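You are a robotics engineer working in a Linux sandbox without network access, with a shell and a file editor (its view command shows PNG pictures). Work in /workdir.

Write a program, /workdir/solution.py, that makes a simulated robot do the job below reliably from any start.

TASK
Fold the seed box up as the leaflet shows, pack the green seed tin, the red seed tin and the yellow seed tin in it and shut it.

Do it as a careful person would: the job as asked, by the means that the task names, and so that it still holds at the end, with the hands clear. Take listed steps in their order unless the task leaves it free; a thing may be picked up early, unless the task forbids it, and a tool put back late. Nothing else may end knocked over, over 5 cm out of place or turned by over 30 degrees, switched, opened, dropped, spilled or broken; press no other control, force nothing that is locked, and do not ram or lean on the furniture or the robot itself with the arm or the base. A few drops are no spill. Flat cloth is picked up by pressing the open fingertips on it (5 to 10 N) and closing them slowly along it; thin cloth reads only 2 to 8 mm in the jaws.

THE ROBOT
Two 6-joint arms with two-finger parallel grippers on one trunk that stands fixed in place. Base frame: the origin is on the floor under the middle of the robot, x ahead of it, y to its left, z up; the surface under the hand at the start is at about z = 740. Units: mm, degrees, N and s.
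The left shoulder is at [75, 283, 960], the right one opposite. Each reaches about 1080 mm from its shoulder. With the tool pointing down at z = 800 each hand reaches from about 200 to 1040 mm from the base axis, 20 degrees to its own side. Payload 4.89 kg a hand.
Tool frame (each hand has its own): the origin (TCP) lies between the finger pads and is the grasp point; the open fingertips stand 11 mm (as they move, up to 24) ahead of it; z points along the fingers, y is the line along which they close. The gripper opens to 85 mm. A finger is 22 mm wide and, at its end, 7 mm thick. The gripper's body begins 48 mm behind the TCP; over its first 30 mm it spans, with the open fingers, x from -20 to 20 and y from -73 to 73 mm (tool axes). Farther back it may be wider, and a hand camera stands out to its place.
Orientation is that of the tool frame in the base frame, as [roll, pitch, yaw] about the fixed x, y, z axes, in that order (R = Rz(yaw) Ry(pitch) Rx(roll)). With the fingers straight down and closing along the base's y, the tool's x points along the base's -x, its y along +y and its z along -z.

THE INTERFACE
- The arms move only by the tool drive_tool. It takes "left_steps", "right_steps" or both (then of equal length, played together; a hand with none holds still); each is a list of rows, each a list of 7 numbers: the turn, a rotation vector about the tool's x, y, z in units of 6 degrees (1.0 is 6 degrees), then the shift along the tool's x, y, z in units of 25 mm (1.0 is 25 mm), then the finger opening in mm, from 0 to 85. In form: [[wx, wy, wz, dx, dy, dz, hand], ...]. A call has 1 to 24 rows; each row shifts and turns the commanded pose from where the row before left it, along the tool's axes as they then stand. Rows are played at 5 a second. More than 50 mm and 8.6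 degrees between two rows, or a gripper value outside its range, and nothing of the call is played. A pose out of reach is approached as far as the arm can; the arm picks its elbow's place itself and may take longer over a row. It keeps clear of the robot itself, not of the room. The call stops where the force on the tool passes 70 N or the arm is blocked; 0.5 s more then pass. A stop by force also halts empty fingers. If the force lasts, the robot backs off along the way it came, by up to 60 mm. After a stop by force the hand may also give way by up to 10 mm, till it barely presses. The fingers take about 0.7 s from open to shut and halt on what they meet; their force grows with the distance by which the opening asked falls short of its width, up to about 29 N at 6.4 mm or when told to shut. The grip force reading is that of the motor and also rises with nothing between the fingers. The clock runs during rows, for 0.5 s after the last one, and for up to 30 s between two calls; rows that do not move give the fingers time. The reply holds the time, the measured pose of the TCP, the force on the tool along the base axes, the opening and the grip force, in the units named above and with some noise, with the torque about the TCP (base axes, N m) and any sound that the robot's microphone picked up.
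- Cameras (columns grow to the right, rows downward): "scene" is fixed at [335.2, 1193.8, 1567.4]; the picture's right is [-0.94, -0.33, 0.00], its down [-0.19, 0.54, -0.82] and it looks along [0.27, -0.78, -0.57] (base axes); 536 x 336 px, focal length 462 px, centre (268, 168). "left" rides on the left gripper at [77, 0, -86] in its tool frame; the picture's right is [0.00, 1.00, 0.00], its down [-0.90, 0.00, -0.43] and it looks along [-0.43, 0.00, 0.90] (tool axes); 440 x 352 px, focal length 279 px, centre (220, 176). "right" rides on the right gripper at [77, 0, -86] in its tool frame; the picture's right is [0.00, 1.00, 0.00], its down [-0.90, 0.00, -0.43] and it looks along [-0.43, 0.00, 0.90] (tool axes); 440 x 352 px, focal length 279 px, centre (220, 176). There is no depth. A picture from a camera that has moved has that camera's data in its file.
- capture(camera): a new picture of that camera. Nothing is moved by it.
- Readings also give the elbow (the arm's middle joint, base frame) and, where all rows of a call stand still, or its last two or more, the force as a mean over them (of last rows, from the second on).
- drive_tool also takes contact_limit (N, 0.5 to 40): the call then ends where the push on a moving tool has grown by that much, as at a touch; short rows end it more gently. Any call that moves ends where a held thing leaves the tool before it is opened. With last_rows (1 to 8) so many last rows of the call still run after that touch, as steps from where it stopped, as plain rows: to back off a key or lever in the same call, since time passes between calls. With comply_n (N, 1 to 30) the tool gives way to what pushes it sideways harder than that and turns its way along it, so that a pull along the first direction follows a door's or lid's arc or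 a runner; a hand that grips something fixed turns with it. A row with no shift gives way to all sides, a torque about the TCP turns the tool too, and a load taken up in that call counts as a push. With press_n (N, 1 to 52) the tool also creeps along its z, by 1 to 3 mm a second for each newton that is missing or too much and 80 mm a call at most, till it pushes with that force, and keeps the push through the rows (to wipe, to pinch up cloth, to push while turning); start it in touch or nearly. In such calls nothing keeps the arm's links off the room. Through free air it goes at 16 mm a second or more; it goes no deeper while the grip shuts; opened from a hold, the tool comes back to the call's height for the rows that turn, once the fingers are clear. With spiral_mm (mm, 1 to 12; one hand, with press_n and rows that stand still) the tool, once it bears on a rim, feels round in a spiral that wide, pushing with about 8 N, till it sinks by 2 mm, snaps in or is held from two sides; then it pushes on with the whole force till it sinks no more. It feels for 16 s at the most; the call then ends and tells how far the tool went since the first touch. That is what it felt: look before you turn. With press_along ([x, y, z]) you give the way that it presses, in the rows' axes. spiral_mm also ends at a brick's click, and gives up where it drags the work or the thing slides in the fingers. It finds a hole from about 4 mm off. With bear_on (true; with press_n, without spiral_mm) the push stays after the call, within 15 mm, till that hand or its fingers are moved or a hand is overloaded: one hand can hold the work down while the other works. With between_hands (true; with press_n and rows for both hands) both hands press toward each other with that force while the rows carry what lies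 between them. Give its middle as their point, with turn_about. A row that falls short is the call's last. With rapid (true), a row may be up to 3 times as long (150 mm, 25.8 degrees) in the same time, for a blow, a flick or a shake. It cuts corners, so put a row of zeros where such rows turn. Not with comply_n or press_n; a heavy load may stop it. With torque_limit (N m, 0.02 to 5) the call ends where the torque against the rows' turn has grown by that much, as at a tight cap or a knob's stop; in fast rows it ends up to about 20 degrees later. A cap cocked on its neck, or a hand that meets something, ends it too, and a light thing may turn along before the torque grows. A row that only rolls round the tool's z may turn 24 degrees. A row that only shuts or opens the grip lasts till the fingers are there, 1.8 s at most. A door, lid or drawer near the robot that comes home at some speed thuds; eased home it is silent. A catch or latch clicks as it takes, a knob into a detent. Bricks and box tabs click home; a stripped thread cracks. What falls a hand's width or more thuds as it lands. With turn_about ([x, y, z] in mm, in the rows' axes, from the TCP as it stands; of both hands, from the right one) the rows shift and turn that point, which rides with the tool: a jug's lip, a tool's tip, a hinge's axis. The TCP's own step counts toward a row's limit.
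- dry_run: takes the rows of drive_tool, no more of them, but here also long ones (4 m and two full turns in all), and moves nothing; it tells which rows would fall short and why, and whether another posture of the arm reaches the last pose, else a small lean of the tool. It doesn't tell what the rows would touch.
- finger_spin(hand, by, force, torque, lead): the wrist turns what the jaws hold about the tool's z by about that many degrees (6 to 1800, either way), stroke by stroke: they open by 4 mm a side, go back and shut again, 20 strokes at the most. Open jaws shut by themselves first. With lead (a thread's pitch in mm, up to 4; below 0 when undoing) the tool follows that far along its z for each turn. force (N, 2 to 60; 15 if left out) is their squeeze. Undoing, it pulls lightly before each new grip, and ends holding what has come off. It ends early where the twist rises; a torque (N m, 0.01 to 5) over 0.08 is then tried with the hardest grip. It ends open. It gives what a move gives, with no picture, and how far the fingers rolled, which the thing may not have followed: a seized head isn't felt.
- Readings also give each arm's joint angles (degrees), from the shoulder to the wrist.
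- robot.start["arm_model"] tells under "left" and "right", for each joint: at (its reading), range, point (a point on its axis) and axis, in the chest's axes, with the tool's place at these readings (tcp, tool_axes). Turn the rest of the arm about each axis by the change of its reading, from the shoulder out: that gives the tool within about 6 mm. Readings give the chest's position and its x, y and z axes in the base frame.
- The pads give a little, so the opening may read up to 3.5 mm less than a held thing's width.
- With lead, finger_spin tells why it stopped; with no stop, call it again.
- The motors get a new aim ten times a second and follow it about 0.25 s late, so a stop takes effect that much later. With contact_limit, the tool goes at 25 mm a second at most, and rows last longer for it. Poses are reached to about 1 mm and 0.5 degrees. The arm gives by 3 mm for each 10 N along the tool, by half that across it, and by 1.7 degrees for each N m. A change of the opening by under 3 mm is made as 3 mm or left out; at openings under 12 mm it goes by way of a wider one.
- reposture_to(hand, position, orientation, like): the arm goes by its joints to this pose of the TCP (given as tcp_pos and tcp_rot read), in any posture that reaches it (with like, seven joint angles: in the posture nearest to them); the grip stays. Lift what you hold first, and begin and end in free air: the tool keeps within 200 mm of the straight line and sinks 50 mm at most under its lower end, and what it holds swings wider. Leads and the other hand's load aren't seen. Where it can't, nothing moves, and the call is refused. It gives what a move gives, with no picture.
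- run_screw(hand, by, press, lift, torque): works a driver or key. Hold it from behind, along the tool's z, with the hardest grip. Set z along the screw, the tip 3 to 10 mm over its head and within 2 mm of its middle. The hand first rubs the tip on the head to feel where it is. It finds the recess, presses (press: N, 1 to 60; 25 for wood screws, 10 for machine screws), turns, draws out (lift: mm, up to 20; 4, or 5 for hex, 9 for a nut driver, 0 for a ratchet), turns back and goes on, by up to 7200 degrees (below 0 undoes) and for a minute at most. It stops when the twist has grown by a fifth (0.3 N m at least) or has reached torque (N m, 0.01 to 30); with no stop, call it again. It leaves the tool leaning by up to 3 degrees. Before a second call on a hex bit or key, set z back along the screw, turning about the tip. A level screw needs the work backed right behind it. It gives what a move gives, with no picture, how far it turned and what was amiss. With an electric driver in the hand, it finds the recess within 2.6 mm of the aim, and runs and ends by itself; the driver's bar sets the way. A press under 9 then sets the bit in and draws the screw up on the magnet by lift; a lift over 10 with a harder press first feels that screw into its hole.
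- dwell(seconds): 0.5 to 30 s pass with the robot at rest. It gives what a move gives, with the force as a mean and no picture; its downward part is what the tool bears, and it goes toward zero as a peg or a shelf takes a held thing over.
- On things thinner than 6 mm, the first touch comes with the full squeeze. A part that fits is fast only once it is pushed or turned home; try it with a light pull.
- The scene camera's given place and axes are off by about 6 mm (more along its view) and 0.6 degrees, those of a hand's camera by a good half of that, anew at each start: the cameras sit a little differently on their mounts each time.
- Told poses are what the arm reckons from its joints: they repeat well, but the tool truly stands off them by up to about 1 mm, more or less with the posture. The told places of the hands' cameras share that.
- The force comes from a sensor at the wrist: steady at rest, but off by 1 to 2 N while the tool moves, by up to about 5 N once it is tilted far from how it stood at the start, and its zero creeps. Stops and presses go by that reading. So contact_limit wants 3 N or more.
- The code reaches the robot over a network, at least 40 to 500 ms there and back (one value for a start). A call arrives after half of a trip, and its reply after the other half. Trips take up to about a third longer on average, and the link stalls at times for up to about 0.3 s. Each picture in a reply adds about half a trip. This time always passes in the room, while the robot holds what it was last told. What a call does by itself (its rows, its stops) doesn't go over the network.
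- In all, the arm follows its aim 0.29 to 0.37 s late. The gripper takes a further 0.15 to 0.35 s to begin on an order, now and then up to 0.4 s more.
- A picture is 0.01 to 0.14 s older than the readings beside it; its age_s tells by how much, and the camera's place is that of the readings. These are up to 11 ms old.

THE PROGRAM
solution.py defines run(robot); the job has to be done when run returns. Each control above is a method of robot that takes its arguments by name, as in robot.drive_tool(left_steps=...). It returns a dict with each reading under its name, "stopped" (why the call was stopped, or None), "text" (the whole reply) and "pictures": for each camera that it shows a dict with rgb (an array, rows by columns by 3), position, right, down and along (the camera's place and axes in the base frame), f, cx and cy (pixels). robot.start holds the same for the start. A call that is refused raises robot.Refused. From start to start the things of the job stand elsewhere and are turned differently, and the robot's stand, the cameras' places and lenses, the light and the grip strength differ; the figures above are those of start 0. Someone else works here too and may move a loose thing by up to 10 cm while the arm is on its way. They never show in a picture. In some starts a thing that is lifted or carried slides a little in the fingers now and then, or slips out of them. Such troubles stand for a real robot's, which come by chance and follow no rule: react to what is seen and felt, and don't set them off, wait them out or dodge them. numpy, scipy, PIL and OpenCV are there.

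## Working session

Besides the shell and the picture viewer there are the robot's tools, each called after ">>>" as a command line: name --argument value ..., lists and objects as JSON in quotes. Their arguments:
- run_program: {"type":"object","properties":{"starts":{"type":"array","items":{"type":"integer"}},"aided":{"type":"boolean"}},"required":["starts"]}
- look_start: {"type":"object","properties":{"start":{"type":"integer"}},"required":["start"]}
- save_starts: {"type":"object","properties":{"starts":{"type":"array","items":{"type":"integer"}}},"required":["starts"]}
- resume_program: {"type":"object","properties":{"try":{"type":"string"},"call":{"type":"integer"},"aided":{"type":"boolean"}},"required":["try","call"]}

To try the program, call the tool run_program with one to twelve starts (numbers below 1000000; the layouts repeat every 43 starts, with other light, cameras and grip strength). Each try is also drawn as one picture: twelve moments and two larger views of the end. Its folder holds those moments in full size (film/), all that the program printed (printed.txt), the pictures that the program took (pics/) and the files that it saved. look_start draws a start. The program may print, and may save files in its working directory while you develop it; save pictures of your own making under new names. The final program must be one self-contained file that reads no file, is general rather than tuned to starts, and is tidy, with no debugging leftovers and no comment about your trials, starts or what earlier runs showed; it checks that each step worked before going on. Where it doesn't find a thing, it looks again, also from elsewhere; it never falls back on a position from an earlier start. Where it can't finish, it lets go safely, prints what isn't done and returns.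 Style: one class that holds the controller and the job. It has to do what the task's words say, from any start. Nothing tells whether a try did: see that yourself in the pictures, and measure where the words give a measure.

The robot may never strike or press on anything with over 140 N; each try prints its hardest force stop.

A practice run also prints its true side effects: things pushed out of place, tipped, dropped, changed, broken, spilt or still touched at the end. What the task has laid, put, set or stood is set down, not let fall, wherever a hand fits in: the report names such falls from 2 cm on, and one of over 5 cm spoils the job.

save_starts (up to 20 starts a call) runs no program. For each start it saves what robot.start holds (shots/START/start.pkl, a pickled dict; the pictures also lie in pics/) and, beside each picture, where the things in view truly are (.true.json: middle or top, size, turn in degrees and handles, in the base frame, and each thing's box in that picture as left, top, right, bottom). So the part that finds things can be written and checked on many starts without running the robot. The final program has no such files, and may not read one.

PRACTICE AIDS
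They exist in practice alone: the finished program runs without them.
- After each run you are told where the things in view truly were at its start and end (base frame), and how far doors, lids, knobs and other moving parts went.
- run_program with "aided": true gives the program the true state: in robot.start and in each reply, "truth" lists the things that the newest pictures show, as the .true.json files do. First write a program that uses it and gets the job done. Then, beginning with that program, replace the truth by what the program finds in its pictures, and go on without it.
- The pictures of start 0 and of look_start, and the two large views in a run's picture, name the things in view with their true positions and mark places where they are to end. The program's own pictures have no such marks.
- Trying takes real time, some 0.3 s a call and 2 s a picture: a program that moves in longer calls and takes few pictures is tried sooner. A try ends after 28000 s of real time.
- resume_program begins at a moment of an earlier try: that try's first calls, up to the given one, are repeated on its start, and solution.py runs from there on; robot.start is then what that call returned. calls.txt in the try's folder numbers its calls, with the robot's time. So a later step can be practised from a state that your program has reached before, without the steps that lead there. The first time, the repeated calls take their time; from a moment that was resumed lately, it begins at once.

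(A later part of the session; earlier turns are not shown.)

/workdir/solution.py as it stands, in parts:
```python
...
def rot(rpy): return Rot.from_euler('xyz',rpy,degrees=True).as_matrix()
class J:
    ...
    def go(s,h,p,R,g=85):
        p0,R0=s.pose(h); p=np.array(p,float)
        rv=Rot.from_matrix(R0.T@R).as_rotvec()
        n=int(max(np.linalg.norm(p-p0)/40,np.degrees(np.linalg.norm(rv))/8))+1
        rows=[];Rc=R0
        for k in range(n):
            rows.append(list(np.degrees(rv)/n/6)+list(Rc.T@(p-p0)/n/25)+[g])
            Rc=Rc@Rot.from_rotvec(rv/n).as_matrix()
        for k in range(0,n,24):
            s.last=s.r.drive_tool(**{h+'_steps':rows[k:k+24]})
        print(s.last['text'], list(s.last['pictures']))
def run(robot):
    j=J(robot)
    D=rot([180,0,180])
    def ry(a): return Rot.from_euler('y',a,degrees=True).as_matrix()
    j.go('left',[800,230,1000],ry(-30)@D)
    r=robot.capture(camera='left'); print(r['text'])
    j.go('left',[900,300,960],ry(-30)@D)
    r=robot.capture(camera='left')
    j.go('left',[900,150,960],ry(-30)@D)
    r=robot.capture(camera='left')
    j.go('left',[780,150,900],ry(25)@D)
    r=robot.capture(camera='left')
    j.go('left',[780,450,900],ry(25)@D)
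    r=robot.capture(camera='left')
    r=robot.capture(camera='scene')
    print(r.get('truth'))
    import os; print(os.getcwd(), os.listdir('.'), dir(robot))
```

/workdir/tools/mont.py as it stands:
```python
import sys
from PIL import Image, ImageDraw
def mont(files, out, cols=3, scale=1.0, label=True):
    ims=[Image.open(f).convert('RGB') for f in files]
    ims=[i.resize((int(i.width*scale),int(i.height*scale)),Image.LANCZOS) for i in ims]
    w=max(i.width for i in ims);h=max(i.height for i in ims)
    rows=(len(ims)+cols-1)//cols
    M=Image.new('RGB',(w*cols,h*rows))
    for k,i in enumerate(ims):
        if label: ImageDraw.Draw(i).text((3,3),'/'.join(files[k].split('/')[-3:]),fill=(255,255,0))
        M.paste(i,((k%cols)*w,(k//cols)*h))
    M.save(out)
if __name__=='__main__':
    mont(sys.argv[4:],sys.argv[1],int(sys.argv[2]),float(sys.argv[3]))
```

```bash
cd /workdir; ls runs/002_start0 runs/002_start0/*/; head -c 2500 runs/002_start0/printed.txt; cat runs/002_start0/calls.txt; python3 tools/mont.py tmp/m.png 2 2 $(ls runs/002_start0/pics/*left.png | head -3)
```

```text
runs/002_start0:
calls.txt
film
film.png
pics
printed.txt
solution.py

runs/002_start0/film/:
00_0s.png
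01_0s.png
02_6s.png
03_6s.png
04_6s.png
05_12s.png
06_12s.png
07_13s.png
08_13s.png
09_13s.png
10_13s.png
11_13s.png

runs/002_start0/pics/:
000_left.json
000_left.png
000_right.json
000_right.png
000_scene.json
000_scene.png
002_left.json
002_left.png
004_left.json
004_left.png
007_left.json
007_left.png
009_left.json
009_left.png
012_left.json
012_left.png
013_scene.json
013_scene.png
clock: 2.2
left_tcp_pos: [799.6, 229.4, 1000.1]
left_tcp_rot: [179.8, 29.6, -179.9]
left_contact_force: [0.5, -0.3, -0.2]
left_moment: [0.03, 0.04, 0.03]
left_grip_width: 85.1
left_grip_force: 0.0
left_joint angles: [5.3, 27.7, 0.0, 88.9, 146.0, 92.9, 4.7]
left_elbow: [256.1, 395.1, 1335.9]
right_tcp_pos: [659.0, -238.6, 971.9]
right_tcp_rot: [-179.9, 0.0, 180.0]
right_contact_force: [-0.4, -0.4, 0.0]
right_moment: [0.06, -0.06, 0.0]
right_grip_width: 85.1
right_grip_force: 0.0
right_joint angles: [4.5, 20.3, 0.0, 91.4, 111.6, 90.1, 4.5]
right_elbow: [206.1, -400.9, 1359.0]
left joints allow a turn about the tool's z of: [180.0, -170.0]
chest position: [0.2, -0.3, 960.0]
chest axes: [[1.0, -0.0001, 0.0], [0.0001, 1.0, 0.0001], [0.0, -0.0001, 1.0]] []
taken
clock: 4.3
left_tcp_pos: [901.3, 299.8, 960.9]
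left_tcp_rot: [-179.8, 30.2, 179.8]
left_contact_force: [0.0, 0.1, -0.3]
left_moment: [-0.01, -0.02, 0.01]
left_grip_width: 85.1
left_grip_force: 0.2
left_joint angles: [-1.2, 40.3, 0.0, 74.6, 145.1, 89.1, -1.2]
left_elbow: [334.9, 419.0, 1284.0]
right_tcp_pos: [659.1, -238.3, 971.9]
right_tcp_rot: [-179.9, 0.0, 180.0]
right_contact_force: [0.1, -0.3, 0.2]
right_moment: [0.05, 0.01, 0.0]
right_grip_width: 85.1
right_grip_force: 0.0
right_joint angles: [4.5, 20.3, 0.0, 91.4, 111.7, 90.1, 4.5]
right_elbow: [206.1, -400.9, 1359.0]
left joints allow a turn about the tool's z of: [170.0, -170.0]
chest position: [0.2, -0.2, 960.0]
chest axes: [[1.0, 0.0, 0.0], [0.0, 1.0, 0.0], [0.0, 0.0, 1.0]] []
clock: 6.4
left_tcp_pos: [900.2, 150.1, 959.1]
left_tcp_rot: [-179.9, 30.1, -179.6]
left_contact_force: [-0.1, 0.0, -0.5]
left_moment: [0.02, -0.03, 0.01]
left_grip_width: 85.1
left_grip_force: 0.0
left_joint angles: [10.6, 45.4, 0.0, 65.4, 140.5, 95.4, 9.5]
left_elbow: [355.9, 357.9, 1257.9]
right_tcp_pos: [659.1, -238.2, 971.8]
right_tcp_rot: [-179.9, 0.0, 180.0]
right_contact_force: [0.1, -0.2, 0.4]
right_moment: [0.04, 0.02, 0.0]
right_grip_width: 85.1
right_grip_force: 0.1
right_joint angles: [4.5, 20.3, 0.0, 91.3, 111.6, 90.1, 4.5]
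right_elbow: [207.1, -401.0, 1359.0]
left joints allow a turn about the tool's z of: [180.0, -160.0]
chest position: [0.2, -0.3, 960.0]
chest axes: [[1.0, -0.0001, 0.0], [0.0001, 1.0, 0.0001], [0.0, -0.0001, 1.0]] []
clock: 9.2
left_tcp_pos: [779.3, 150.2, 900.7]
left_tcp_rot: [179.8, -24.6, -180.0]
left_contact_force: [0.5, -0.4, 0.2]
left_moment: [0.05, 0.05, 0.0]
left_grip_width: 85.1
left_grip_force: 0.1
left_joint angles: [9.3, 60.6,1 2.2 s drive_tool
2 2.5 s capture
3 4.3 s drive_tool
4 4.6 s capture
5 6.4 s drive_tool
6 6.7 s capture
7 9.2 s drive_tool
8 9.4 s capture
9 12.1 s drive_tool
10 12.4 s capture
11 12.8 s capture
```

View /workdir/tmp/m.png

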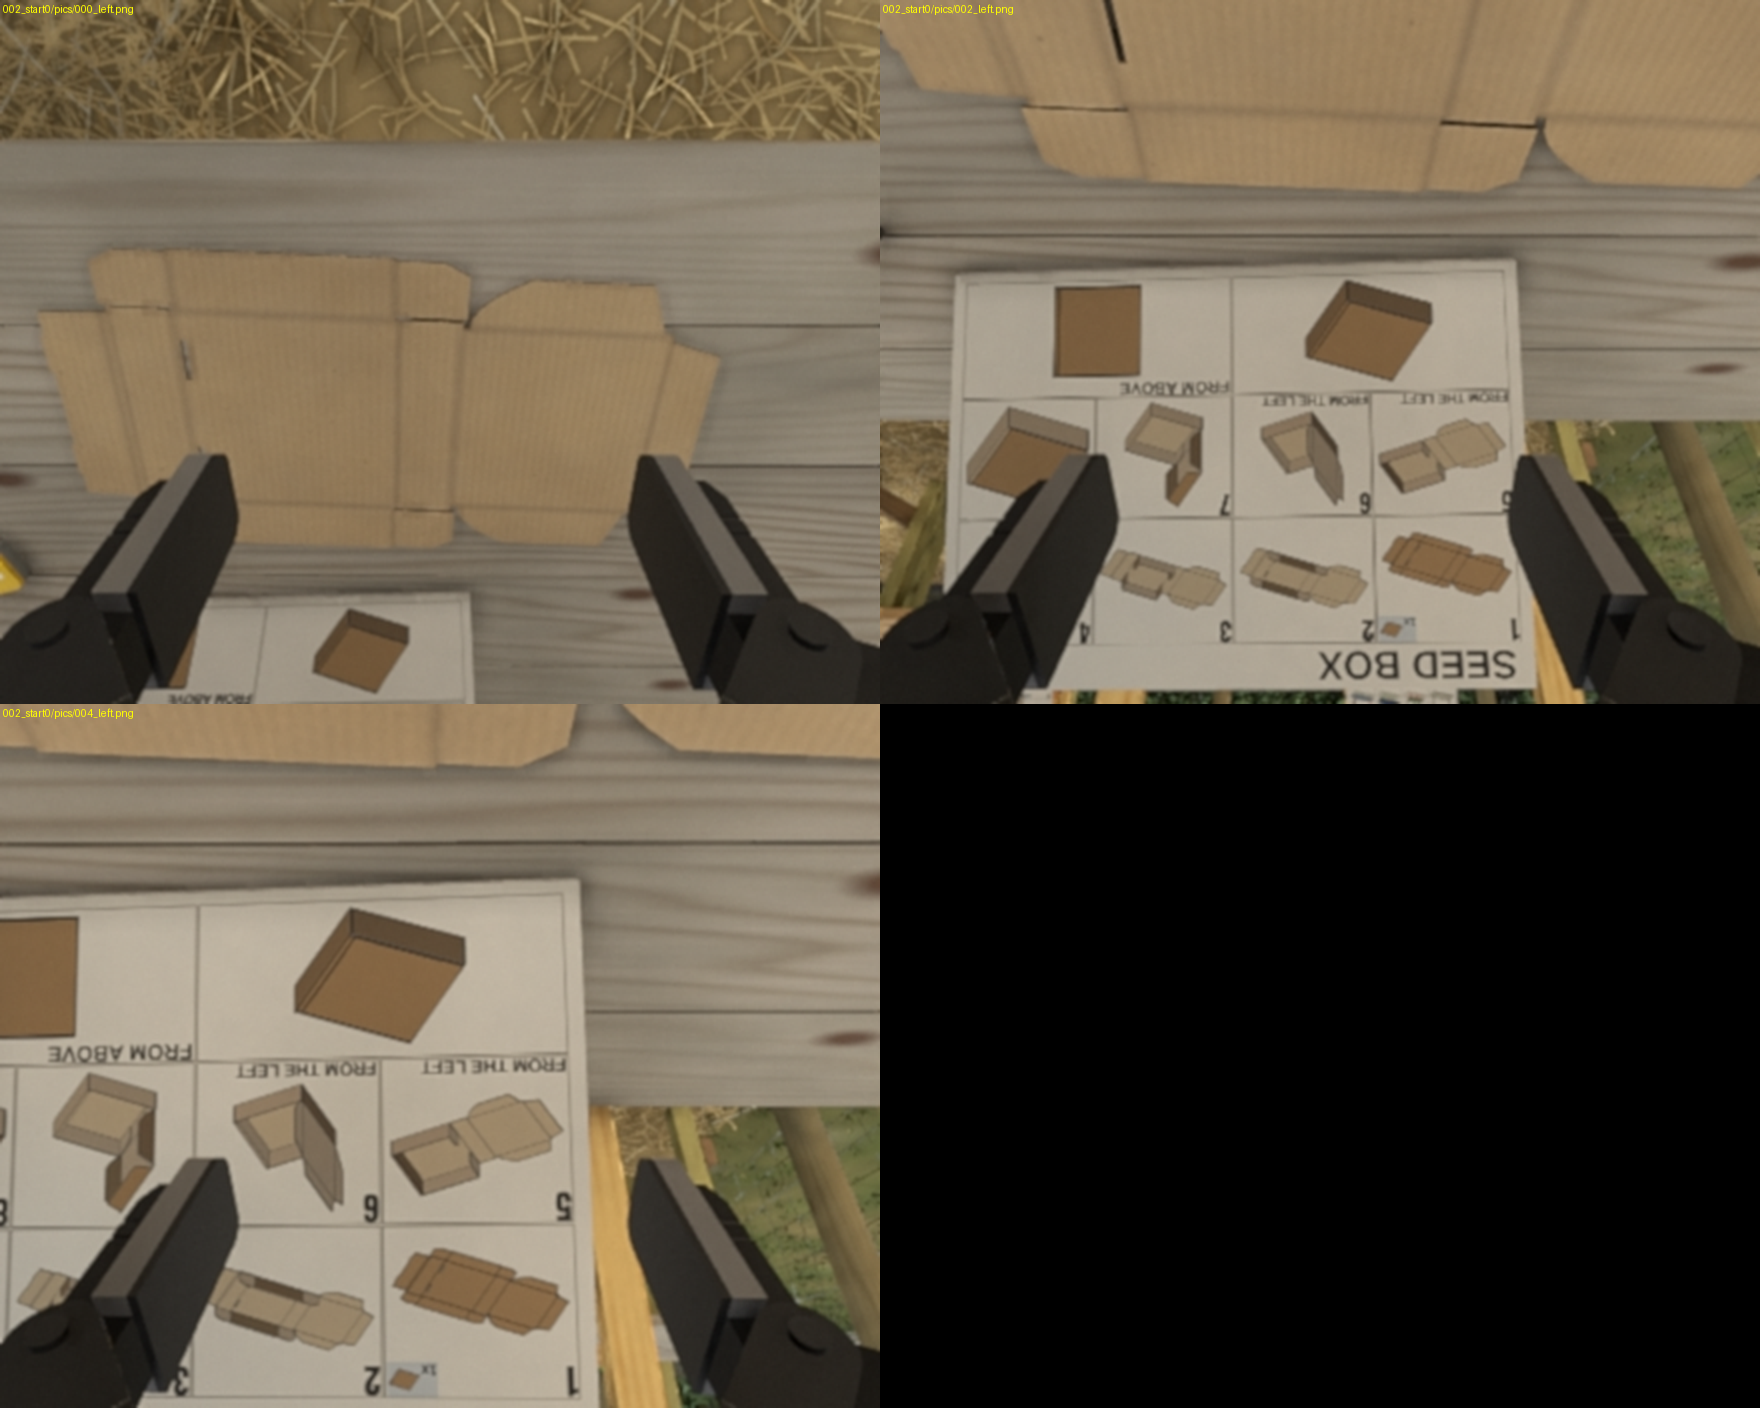

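```bash
cd /workdir; python3 - <<'E'
s=open('solution.py').read()
s=s[:s.index('def run(robot)')]+'''
def run(robot):
    j=J(robot)
    D=rot([180,0,180])
    def ry(a): return Rot.from_euler('y',a,degrees=True).as_matrix()
    def rz(a): return Rot.from_euler('z',a,degrees=True).as_matrix()
    j.go('left',[600,600,1100],D)
    for p,a in (([1010,60,1000],-25),([1010,160,1000],-25),([1010,260,1000],-25),([990,60,940],-25),([990,160,940],-25),([990,260,940],-25)):
        j.go('right',p,ry(a)@D)
        r=robot.capture(camera='right')
    for p in ([700,70,820],[860,70,820],[860,250,820],[700,250,820],[700,400,820],[860,400,820]):
        j.go('right',p,ry(10)@D)
        r=robot.capture(camera='right')
    j.go('right',[700,0,1000],D)
    for p in ([860,520,820],[700,520,820]):
        j.go('left',p,ry(10)@D)
        r=robot.capture(camera='left')
'''
s=s.replace("print(s.last['text'], list(s.last['pictures']))","print(h,s.last[h+'_tcp_pos'],s.last[h+'_tcp_rot'],s.last['stopped'])")
open('solution.py','w').write(s)
E
```

```text
(no output)
```

>>> run_program --starts '[0]' --aided true

```text
start 0: the program ran to its end; ended at 33 s after 30 calls; force stops 0; side effects: none; picture: runs/003_start0/film.png
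truly, at the start (base frame, mm): seed box middle [777.0, 216.0, 741.0], turned -3.0 degrees; seed tin middle [653.0, -119.0, 749.0], turned -137.0 degrees; seed box inside top [777.0, 218.0, 743.0], turned -3.0 degrees; seed tin middle [802.0, -133.0, 749.0], turned 127.0 degrees; seed tin middle [955.0, -119.0, 749.0], turned -72.0 degrees; seed box left back ear middle [660.0, 338.0, 741.0], turned to 0.0 degrees (shut 90.0, open 0.0); seed box left lid wing middle [676.0, 453.0, 741.0], turned to 0.0 degrees (shut 90.0, open 0.0); seed box left side middle [655.0, 221.0, 741.0], turned to 0.0 degrees (shut 90.0, open 0.0); seed box inner wall middle [769.0, 42.0, 741.0], turned to -0.0 degrees (shut 90.0, open 0.0); seed box back wall middle [782.0, 333.0, 741.0], turned to -0.0 degrees (shut 90.0, open 0.0); seed box lid middle [787.0, 445.0, 741.0], turned to 0.0 degrees (shut 90.0, open 0.0); seed box wall top middle [771.0, 70.0, 741.0], turned to -0.0 degrees (shut 90.0, open 0.0); seed box left front ear middle [650.0, 104.0, 741.0], turned to -0.0 degrees (shut 90.0, open 0.0); seed box front wall middle [772.0, 99.0, 741.0], turned to -0.0 degrees (shut 90.0, open 0.0); seed box lid flap middle [792.0, 552.0, 741.0], turned to 0.0 degrees (shut 90.0, open 0.0)
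truly, at the end (base frame, mm): seed box middle [777.0, 216.0, 741.0], turned -3.0 degrees; seed tin middle [653.0, -119.0, 749.0], turned -137.0 degrees; seed box inside top [777.0, 218.0, 743.0], turned -3.0 degrees; seed tin middle [802.0, -133.0, 749.0], turned 127.0 degrees; seed tin middle [955.0, -119.0, 749.0], turned -72.0 degrees; seed box left lid wing middle [676.0, 453.0, 741.0], turned to 0.0 degrees (shut 90.0, open 0.0); seed box lid flap middle [792.0, 552.0, 741.0], turned to 0.0 degrees (shut 90.0, open 0.0); seed box lid middle [787.0, 445.0, 741.0], turned to 0.0 degrees (shut 90.0, open 0.0); seed box left back ear middle [660.0, 338.0, 741.0], turned to 0.0 degrees (shut 90.0, open 0.0); seed box back wall middle [782.0, 333.0, 741.0], turned to -0.0 degrees (shut 90.0, open 0.0); seed box right lid wing middle [899.0, 443.0, 741.0], turned to 0.0 degrees (shut 90.0, open 0.0); seed box inner wall middle [769.0, 42.0, 741.0], turned to -0.0 degrees (shut 90.0, open 0.0); seed box wall top middle [771.0, 70.0, 741.0], turned to -0.0 degrees (shut 90.0, open 0.0); seed box left front ear middle [650.0, 104.0, 741.0], turned to -0.0 degrees (shut 90.0, open 0.0); seed box front wall middle [772.0, 99.0, 741.0], turned to -0.0 degrees (shut 90.0, open 0.0); seed box right back ear middle [904.0, 327.0, 741.0], turned to 0.0 degrees (shut 90.0, open 0.0)
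truly, parts that move: seed box left back ear turns from 90 (shut) to 0 (open) degrees: 0 at the start, 0 to 0 on the way, 0 at the end; seed box left lid wing turns from 90 (shut) to 0 (open) degrees: 0 at the start, 0 to 0 on the way, 0 at the end; seed box left side turns from 90 (shut) to 0 (open) degrees: 0 at the start, 0 to 0 on the way, 0 at the end; seed box inner wall turns from 90 (shut) to 0 (open) degrees: -0 at the start, -0 to -0 on the way, -0 at the end; seed box back wall turns from 90 (shut) to 0 (open) degrees: -0 at the start, -0 to -0 on the way, -0 at the end; seed box lid turns from 90 (shut) to 0 (open) degrees: 0 at the start, 0 to 0 on the way, 0 at the end; seed box wall top turns from 90 (shut) to 0 (open) degrees: -0 at the start, -0 to -0 on the way, -0 at the end; seed box left front ear turns from 90 (shut) to 0 (open) degrees: -0 at the start, -0 to -0 on the way, -0 at the end
left [600.0, 600.0, 1099.9] [-179.8, 0.0, 180.0] None
right [928.3, -8.8, 992.4] [179.8, 19.3, 180.0] None
right [928.5, -6.5, 992.6] [179.7, 19.5, -180.0] None
right [928.5, -3.4, 992.7] [179.6, 19.8, 179.9] None
right [930.1, -0.9, 989.2] [179.7, 20.3, 180.0] None
right [930.3, 2.6, 988.4] [179.7, 20.7, -180.0] None
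right [930.2, 5.7, 986.9] [179.6, 20.8, -180.0] None
right [699.4, 69.3, 820.7] [-179.8, -9.8, 179.9] None
right [795.0, 69.7, 820.0] [179.7, -10.0, -180.0] None
right [794.6, 71.4, 819.4] [179.6, -9.9, 179.9] None
right [777.8, 100.0, 819.1] [179.5, -9.4, -179.5] None
right [773.7, 108.4, 819.1] [179.3, -9.2, -179.6] None
right [773.2, 110.0, 819.1] [179.3, -9.2, 180.0] None
right [700.2, -1.3, 999.0] [180.0, 0.1, -179.9] None
left [860.2, 519.7, 819.7] [-179.9, -10.2, -180.0] None
left [698.9, 520.6, 820.2] [-179.9, -9.7, -179.9] None
```

```bash
cd /workdir; ls runs/003_start0/pics/*.png; python3 - <<'E'
from PIL import Image
a=Image.open('runs/002_start0/pics/007_left.png').rotate(180).resize((1320,1056),Image.LANCZOS)
a.save('tmp/m.png')
E
cat > tools/ortho.py <<'E'
import json, numpy as np, cv2
from PIL import Image
def load(f):
    c=json.load(open(f.replace('.png','.json'))); c={k:np.array(v) for k,v in c.items()}
    c['rgb']=np.array(Image.open(f).convert('RGB')); return c
def proj(c,P):
    d=P-c['position']; z=d@c['along']
    return c['cx']+c['f']*(d@c['right'])/z, c['cy']+c['f']*(d@c['down'])/z, z
def ortho(c,org,yaw,ur,vr,s=2.0,z=743):
    # picture: columns along -v, rows along -u
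    u=np.arange(ur[1],ur[0],-1/s); v=np.arange(vr[1],vr[0],-1/s)
    U,V=np.meshgrid(u,v,indexing='ij'); a=np.radians(yaw)
    P=np.stack([org[0]+U*np.cos(a)-V*np.sin(a),org[1]+U*np.sin(a)+V*np.cos(a),np.full_like(U,z)],-1)
    x,y,d=proj(c,P); x[d<1]=-99
    return cv2.remap(c['rgb'],(x-.5).astype('f4'),(y-.5).astype('f4'),cv2.INTER_CUBIC)
E
python3 - <<'E'
import sys; sys.path.insert(0,'/workdir/tools')
from ortho import *
ims=[]
for f in ['runs/002_start0/pics/009_left.png','runs/002_start0/pics/012_left.png']:
    o=ortho(load('/workdir/'+f),(777,215.7),-2.55,(-160,160),(-220,380),2.5)
    for v in range(-200,380,50):
        x=int((380-v)*2.5); cv2.line(o,(x,0),(x,10),(255,0,0)); cv2.putText(o,str(v),(x,22),0,0.4,(255,0,0))
    for u in range(-150,160,50):
        y=int((160-u)*2.5); cv2.line(o,(0,y),(10,y),(255,0,0)); cv2.putText(o,str(u),(12,y),0,0.4,(255,0,0))
    ims.append(o)
Image.fromarray(np.vstack(ims)).save('/workdir/tmp/m2.png')
E
```

```text
runs/003_start0/pics/000_left.png
runs/003_start0/pics/000_right.png
runs/003_start0/pics/000_scene.png
runs/003_start0/pics/004_right.png
runs/003_start0/pics/006_right.png
runs/003_start0/pics/008_right.png
runs/003_start0/pics/010_right.png
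runs/003_start0/pics/013_right.png
runs/003_start0/pics/015_right.png
runs/003_start0/pics/017_right.png
runs/003_start0/pics/020_right.png
runs/003_start0/pics/022_right.png
runs/003_start0/pics/024_right.png
runs/003_start0/pics/026_right.png
runs/003_start0/pics/029_right.png
runs/003_start0/pics/033_left.png
runs/003_start0/pics/035_left.png
```

View /workdir/tmp/m.png

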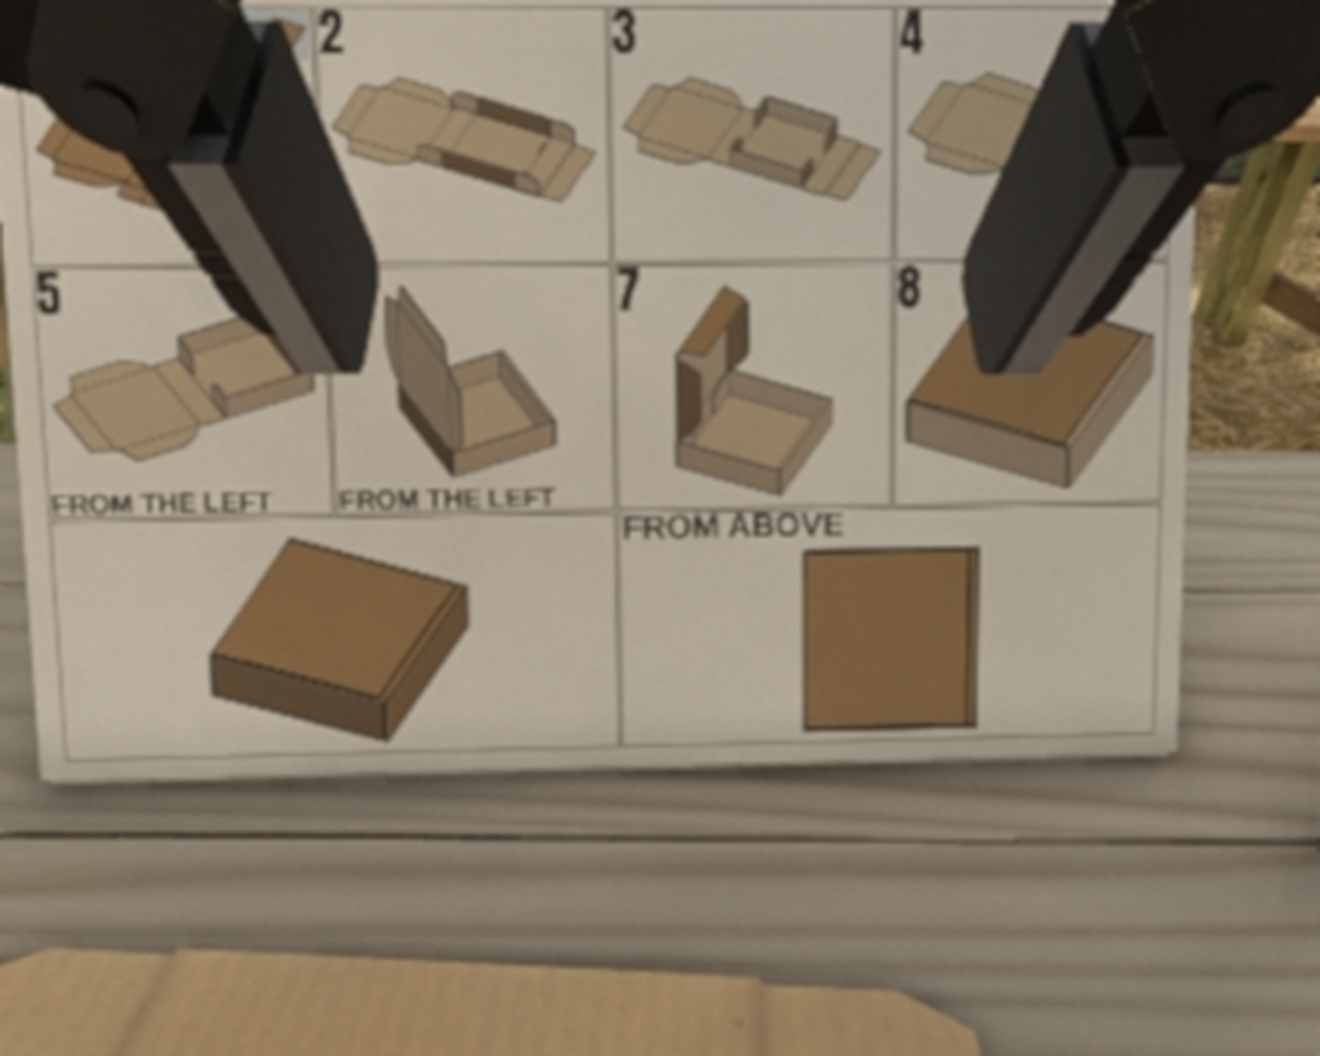

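View /workdir/tmp/m2.png

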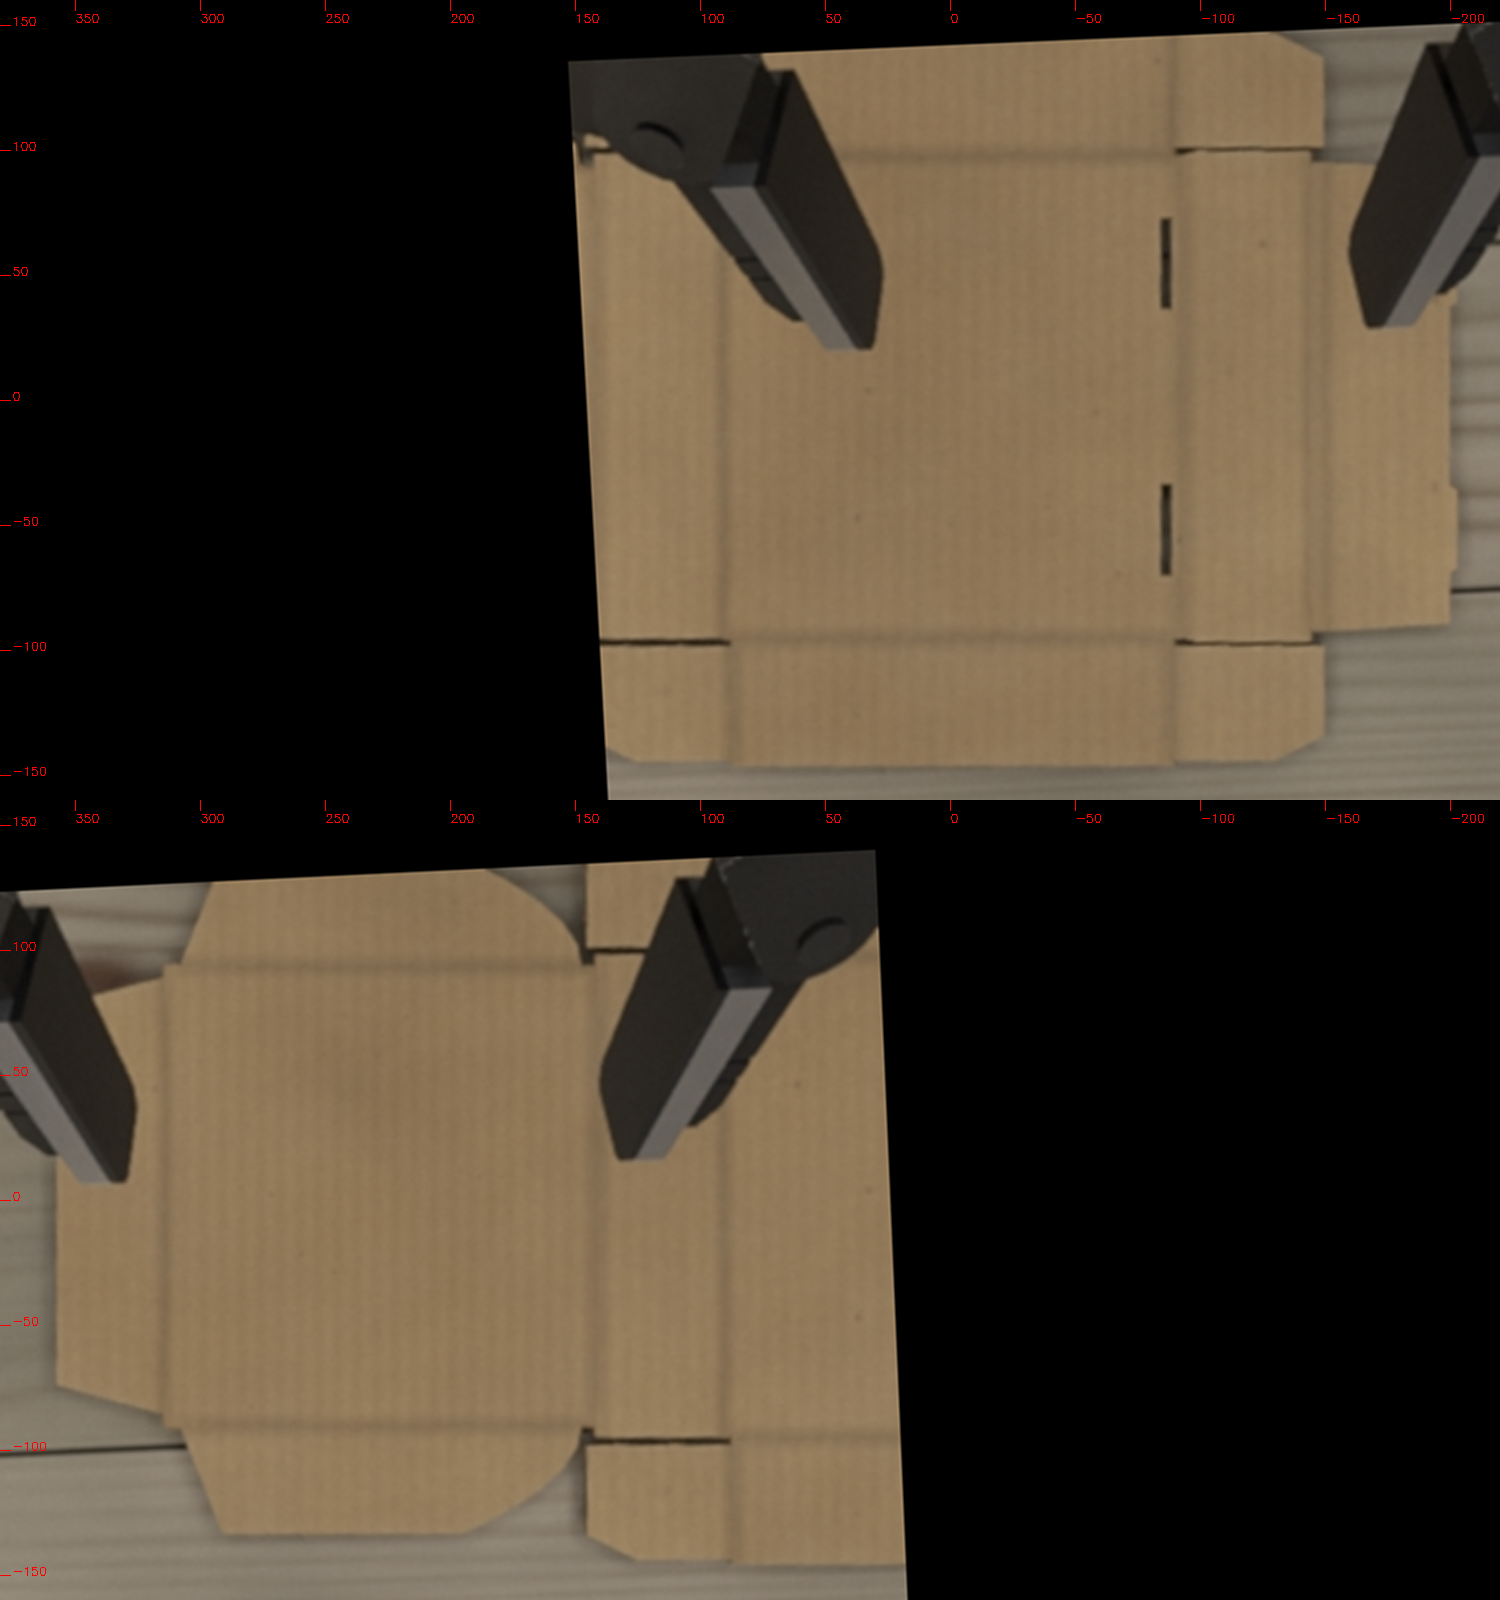

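```bash
cd /workdir; cat > tools/geo.py <<'E'
import json, numpy as np, collections, sys
sys.path.insert(0,'/workdir/tools')
from ortho import *
acc=collections.defaultdict(list); poses={}
import os
for i in sorted(int(d) for d in os.listdir('shots')):
    seen={}
    for c in ('scene','left','right'):
        for x in json.load(open(f'/workdir/shots/{i}/pics/000_{c}.true.json'))['things']: seen[x['name']]=x
    b=seen['seed box']; o=np.array(b['centre'][:2])
    far=[n for n in ('seed box lid flap','seed box lid') if n in seen][0]
    near=[n for n in ('seed box inner wall','seed box front wall','seed box') if n in seen][0]
    d=np.array(seen[far]['centre'][:2])-np.array(seen[near]['centre'][:2]); yaw=np.arctan2(-d[0],d[1])
    R=np.array([[np.cos(yaw),-np.sin(yaw)],[np.sin(yaw),np.cos(yaw)]])
    poses[i]=[*o,np.degrees(yaw)]
    for n,x in seen.items():
        if 'pivot' in x:
            acc[n].append(np.r_[(np.array(x['pivot'][:2])-o)@R,(np.array(x['centre'][:2])-o)@R])
for n in sorted(acc): print(n,len(acc[n]),np.round(np.mean(acc[n],0),2),np.round(np.std(acc[n],0),1))
json.dump(poses,open('tmp/poses.json','w'))
ims=[]
for i in list(poses)[:20]:
    o=ortho(load(f'shots/{i}/pics/000_scene.png'),(0,0),0,(300,1300),(-600,800),0.28)
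    cv2.putText(o,str(i),(3,15),0,0.5,(255,255,0))
    for x in range(400,1300,200): cv2.line(o,(0,int((1300-x)*.28)),(8,int((1300-x)*.28)),(255,0,0))
    cv2.line(o,(int(800*.28),0),(int(800*.28),400),(255,0,0))
    ims.append(o)
Image.fromarray(np.vstack([np.hstack(ims[k:k+4]) for k in range(0,20,4)])).save('tmp/m.png')
E
python3 tools/geo.py
```

```text
Traceback (most recent call last):
  File "/workdir/tools/geo.py", line 11, in <module>
    far=[n for n in ('seed box lid flap','seed box lid') if n in seen][0]
        ~~~~~~~~~~~~~~~~~~~~~~~~~~~~~~~~~~~~~~~~~~~~~~~~~~~~~~~~~~~~~~^^^
IndexError: list index out of range
```

View /workdir/tmp/m.png

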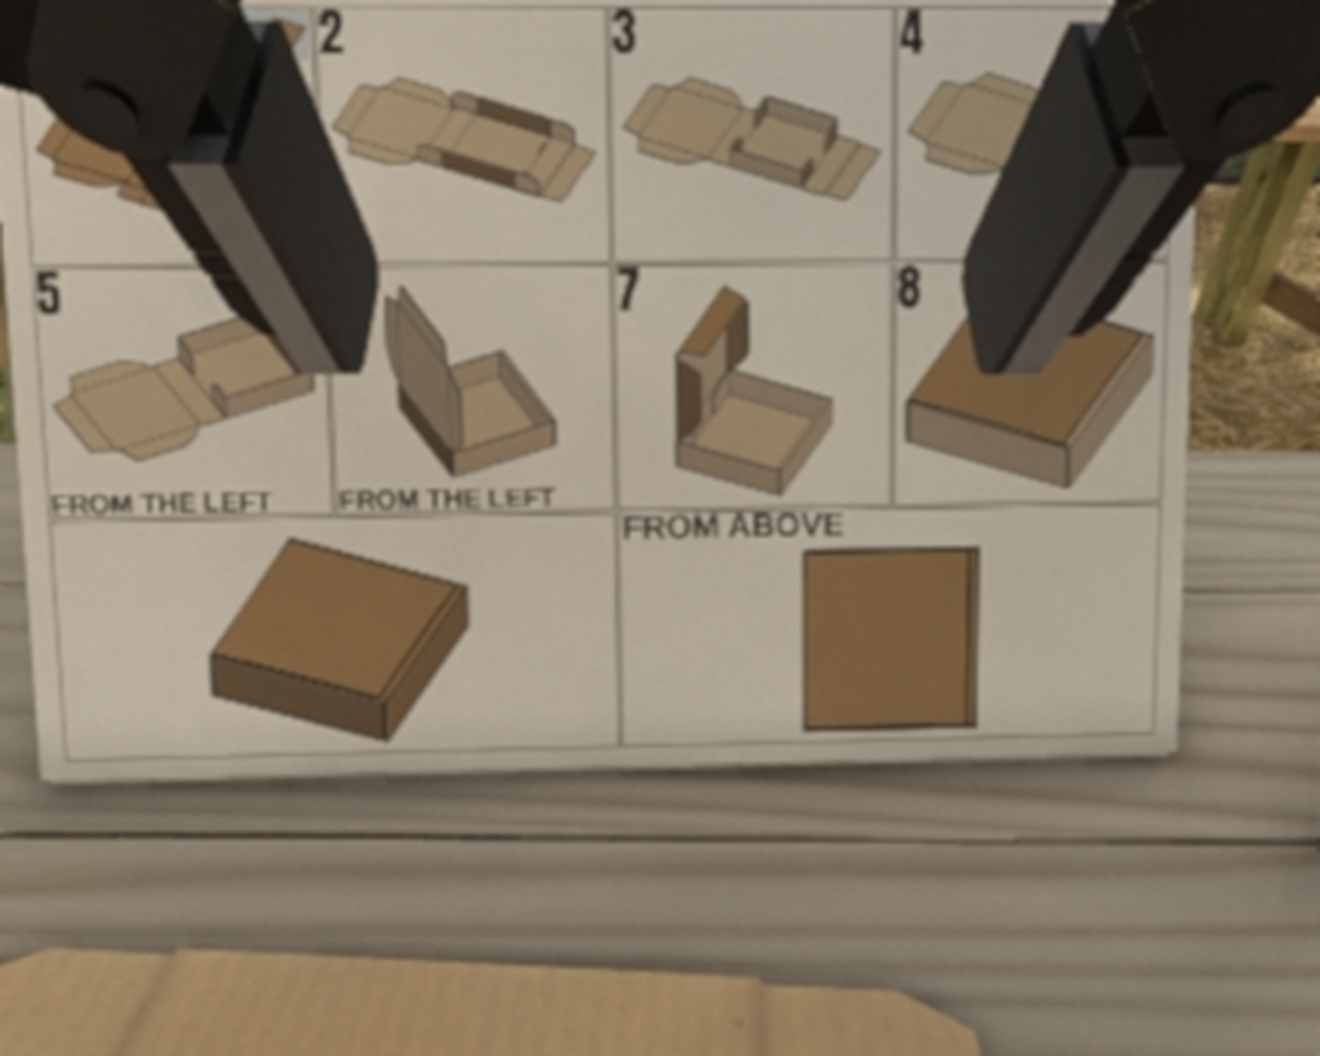

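```bash
cd /workdir; python3 - <<'E'
s=open('tools/geo.py').read()
a=s.index("    far=[n"); b=s.index("    R=np.array")
s=s[:a]+'''    far=[n for n in ('seed box lid flap','seed box lid','seed box') if n in seen][0]
    near=[n for n in ('seed box inner wall','seed box front wall','seed box') if n in seen][0]
    d=np.array(seen[far]['centre'][:2])-np.array(seen[near]['centre'][:2]); yaw=np.arctan2(-d[0],d[1]) if far!=near else np.radians(b['yaw'])
'''+s[b:]
open('tools/geo.py','w').write(s)
E
python3 tools/geo.py
```

```text
seed box back wall 18 [-1.2000e-01  9.1380e+01 -1.1000e-01  1.1717e+02] [0.4 0.5 0.5 0.3]
seed box front wall 17 [-1.1000e-01 -9.1770e+01  3.0000e-02 -1.1723e+02] [0.4 0.4 0.4 0.4]
seed box inner wall 12 [-1.0000e-01 -1.4949e+02 -1.0000e-01 -1.7452e+02] [0.5 0.5 0.4 0.4]
seed box left back ear 20 [-122.9    88.22 -122.05  116.82] [0.4 0.5 0.5 0.3]
seed box left front ear 18 [-122.66  -88.33 -122.07 -117.45] [0.4 0.4 0.5 0.4]
seed box left lid wing 18 [ -92.13  229.23 -112.11  232.59] [0.5 0.4 0.4 0.4]
seed box left side 20 [-9.6540e+01 -7.0000e-02 -1.2219e+02 -1.1000e-01] [0.4 0.4 0.4 0.4]
seed box lid 18 [-1.6000e-01  1.4242e+02 -1.3000e-01  2.2927e+02] [0.4 0.4 0.4 0.3]
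seed box lid flap 13 [-1.5000e-01  3.1559e+02 -7.0000e-02  3.3679e+02] [0.4 0.4 0.4 0.4]
seed box right back ear 13 [122.58  88.19 121.93 116.74] [0.5 0.2 0.4 0.4]
seed box right front ear 3 [ 123.15  -88.08  122.09 -117.27] [0.3 0.2 0.4 0.6]
seed box right lid wing 12 [ 91.97 229.23 111.85 232.72] [0.4 0.4 0.5 0.3]
seed box right side 10 [9.6450e+01 0.0000e+00 1.2203e+02 1.2000e-01] [0.4 0.3 0.1 0.3]
seed box wall top 11 [ 1.6000e-01 -1.4255e+02  7.0000e-02 -1.4611e+02] [0.5 0.4 0.5 0.4]
```

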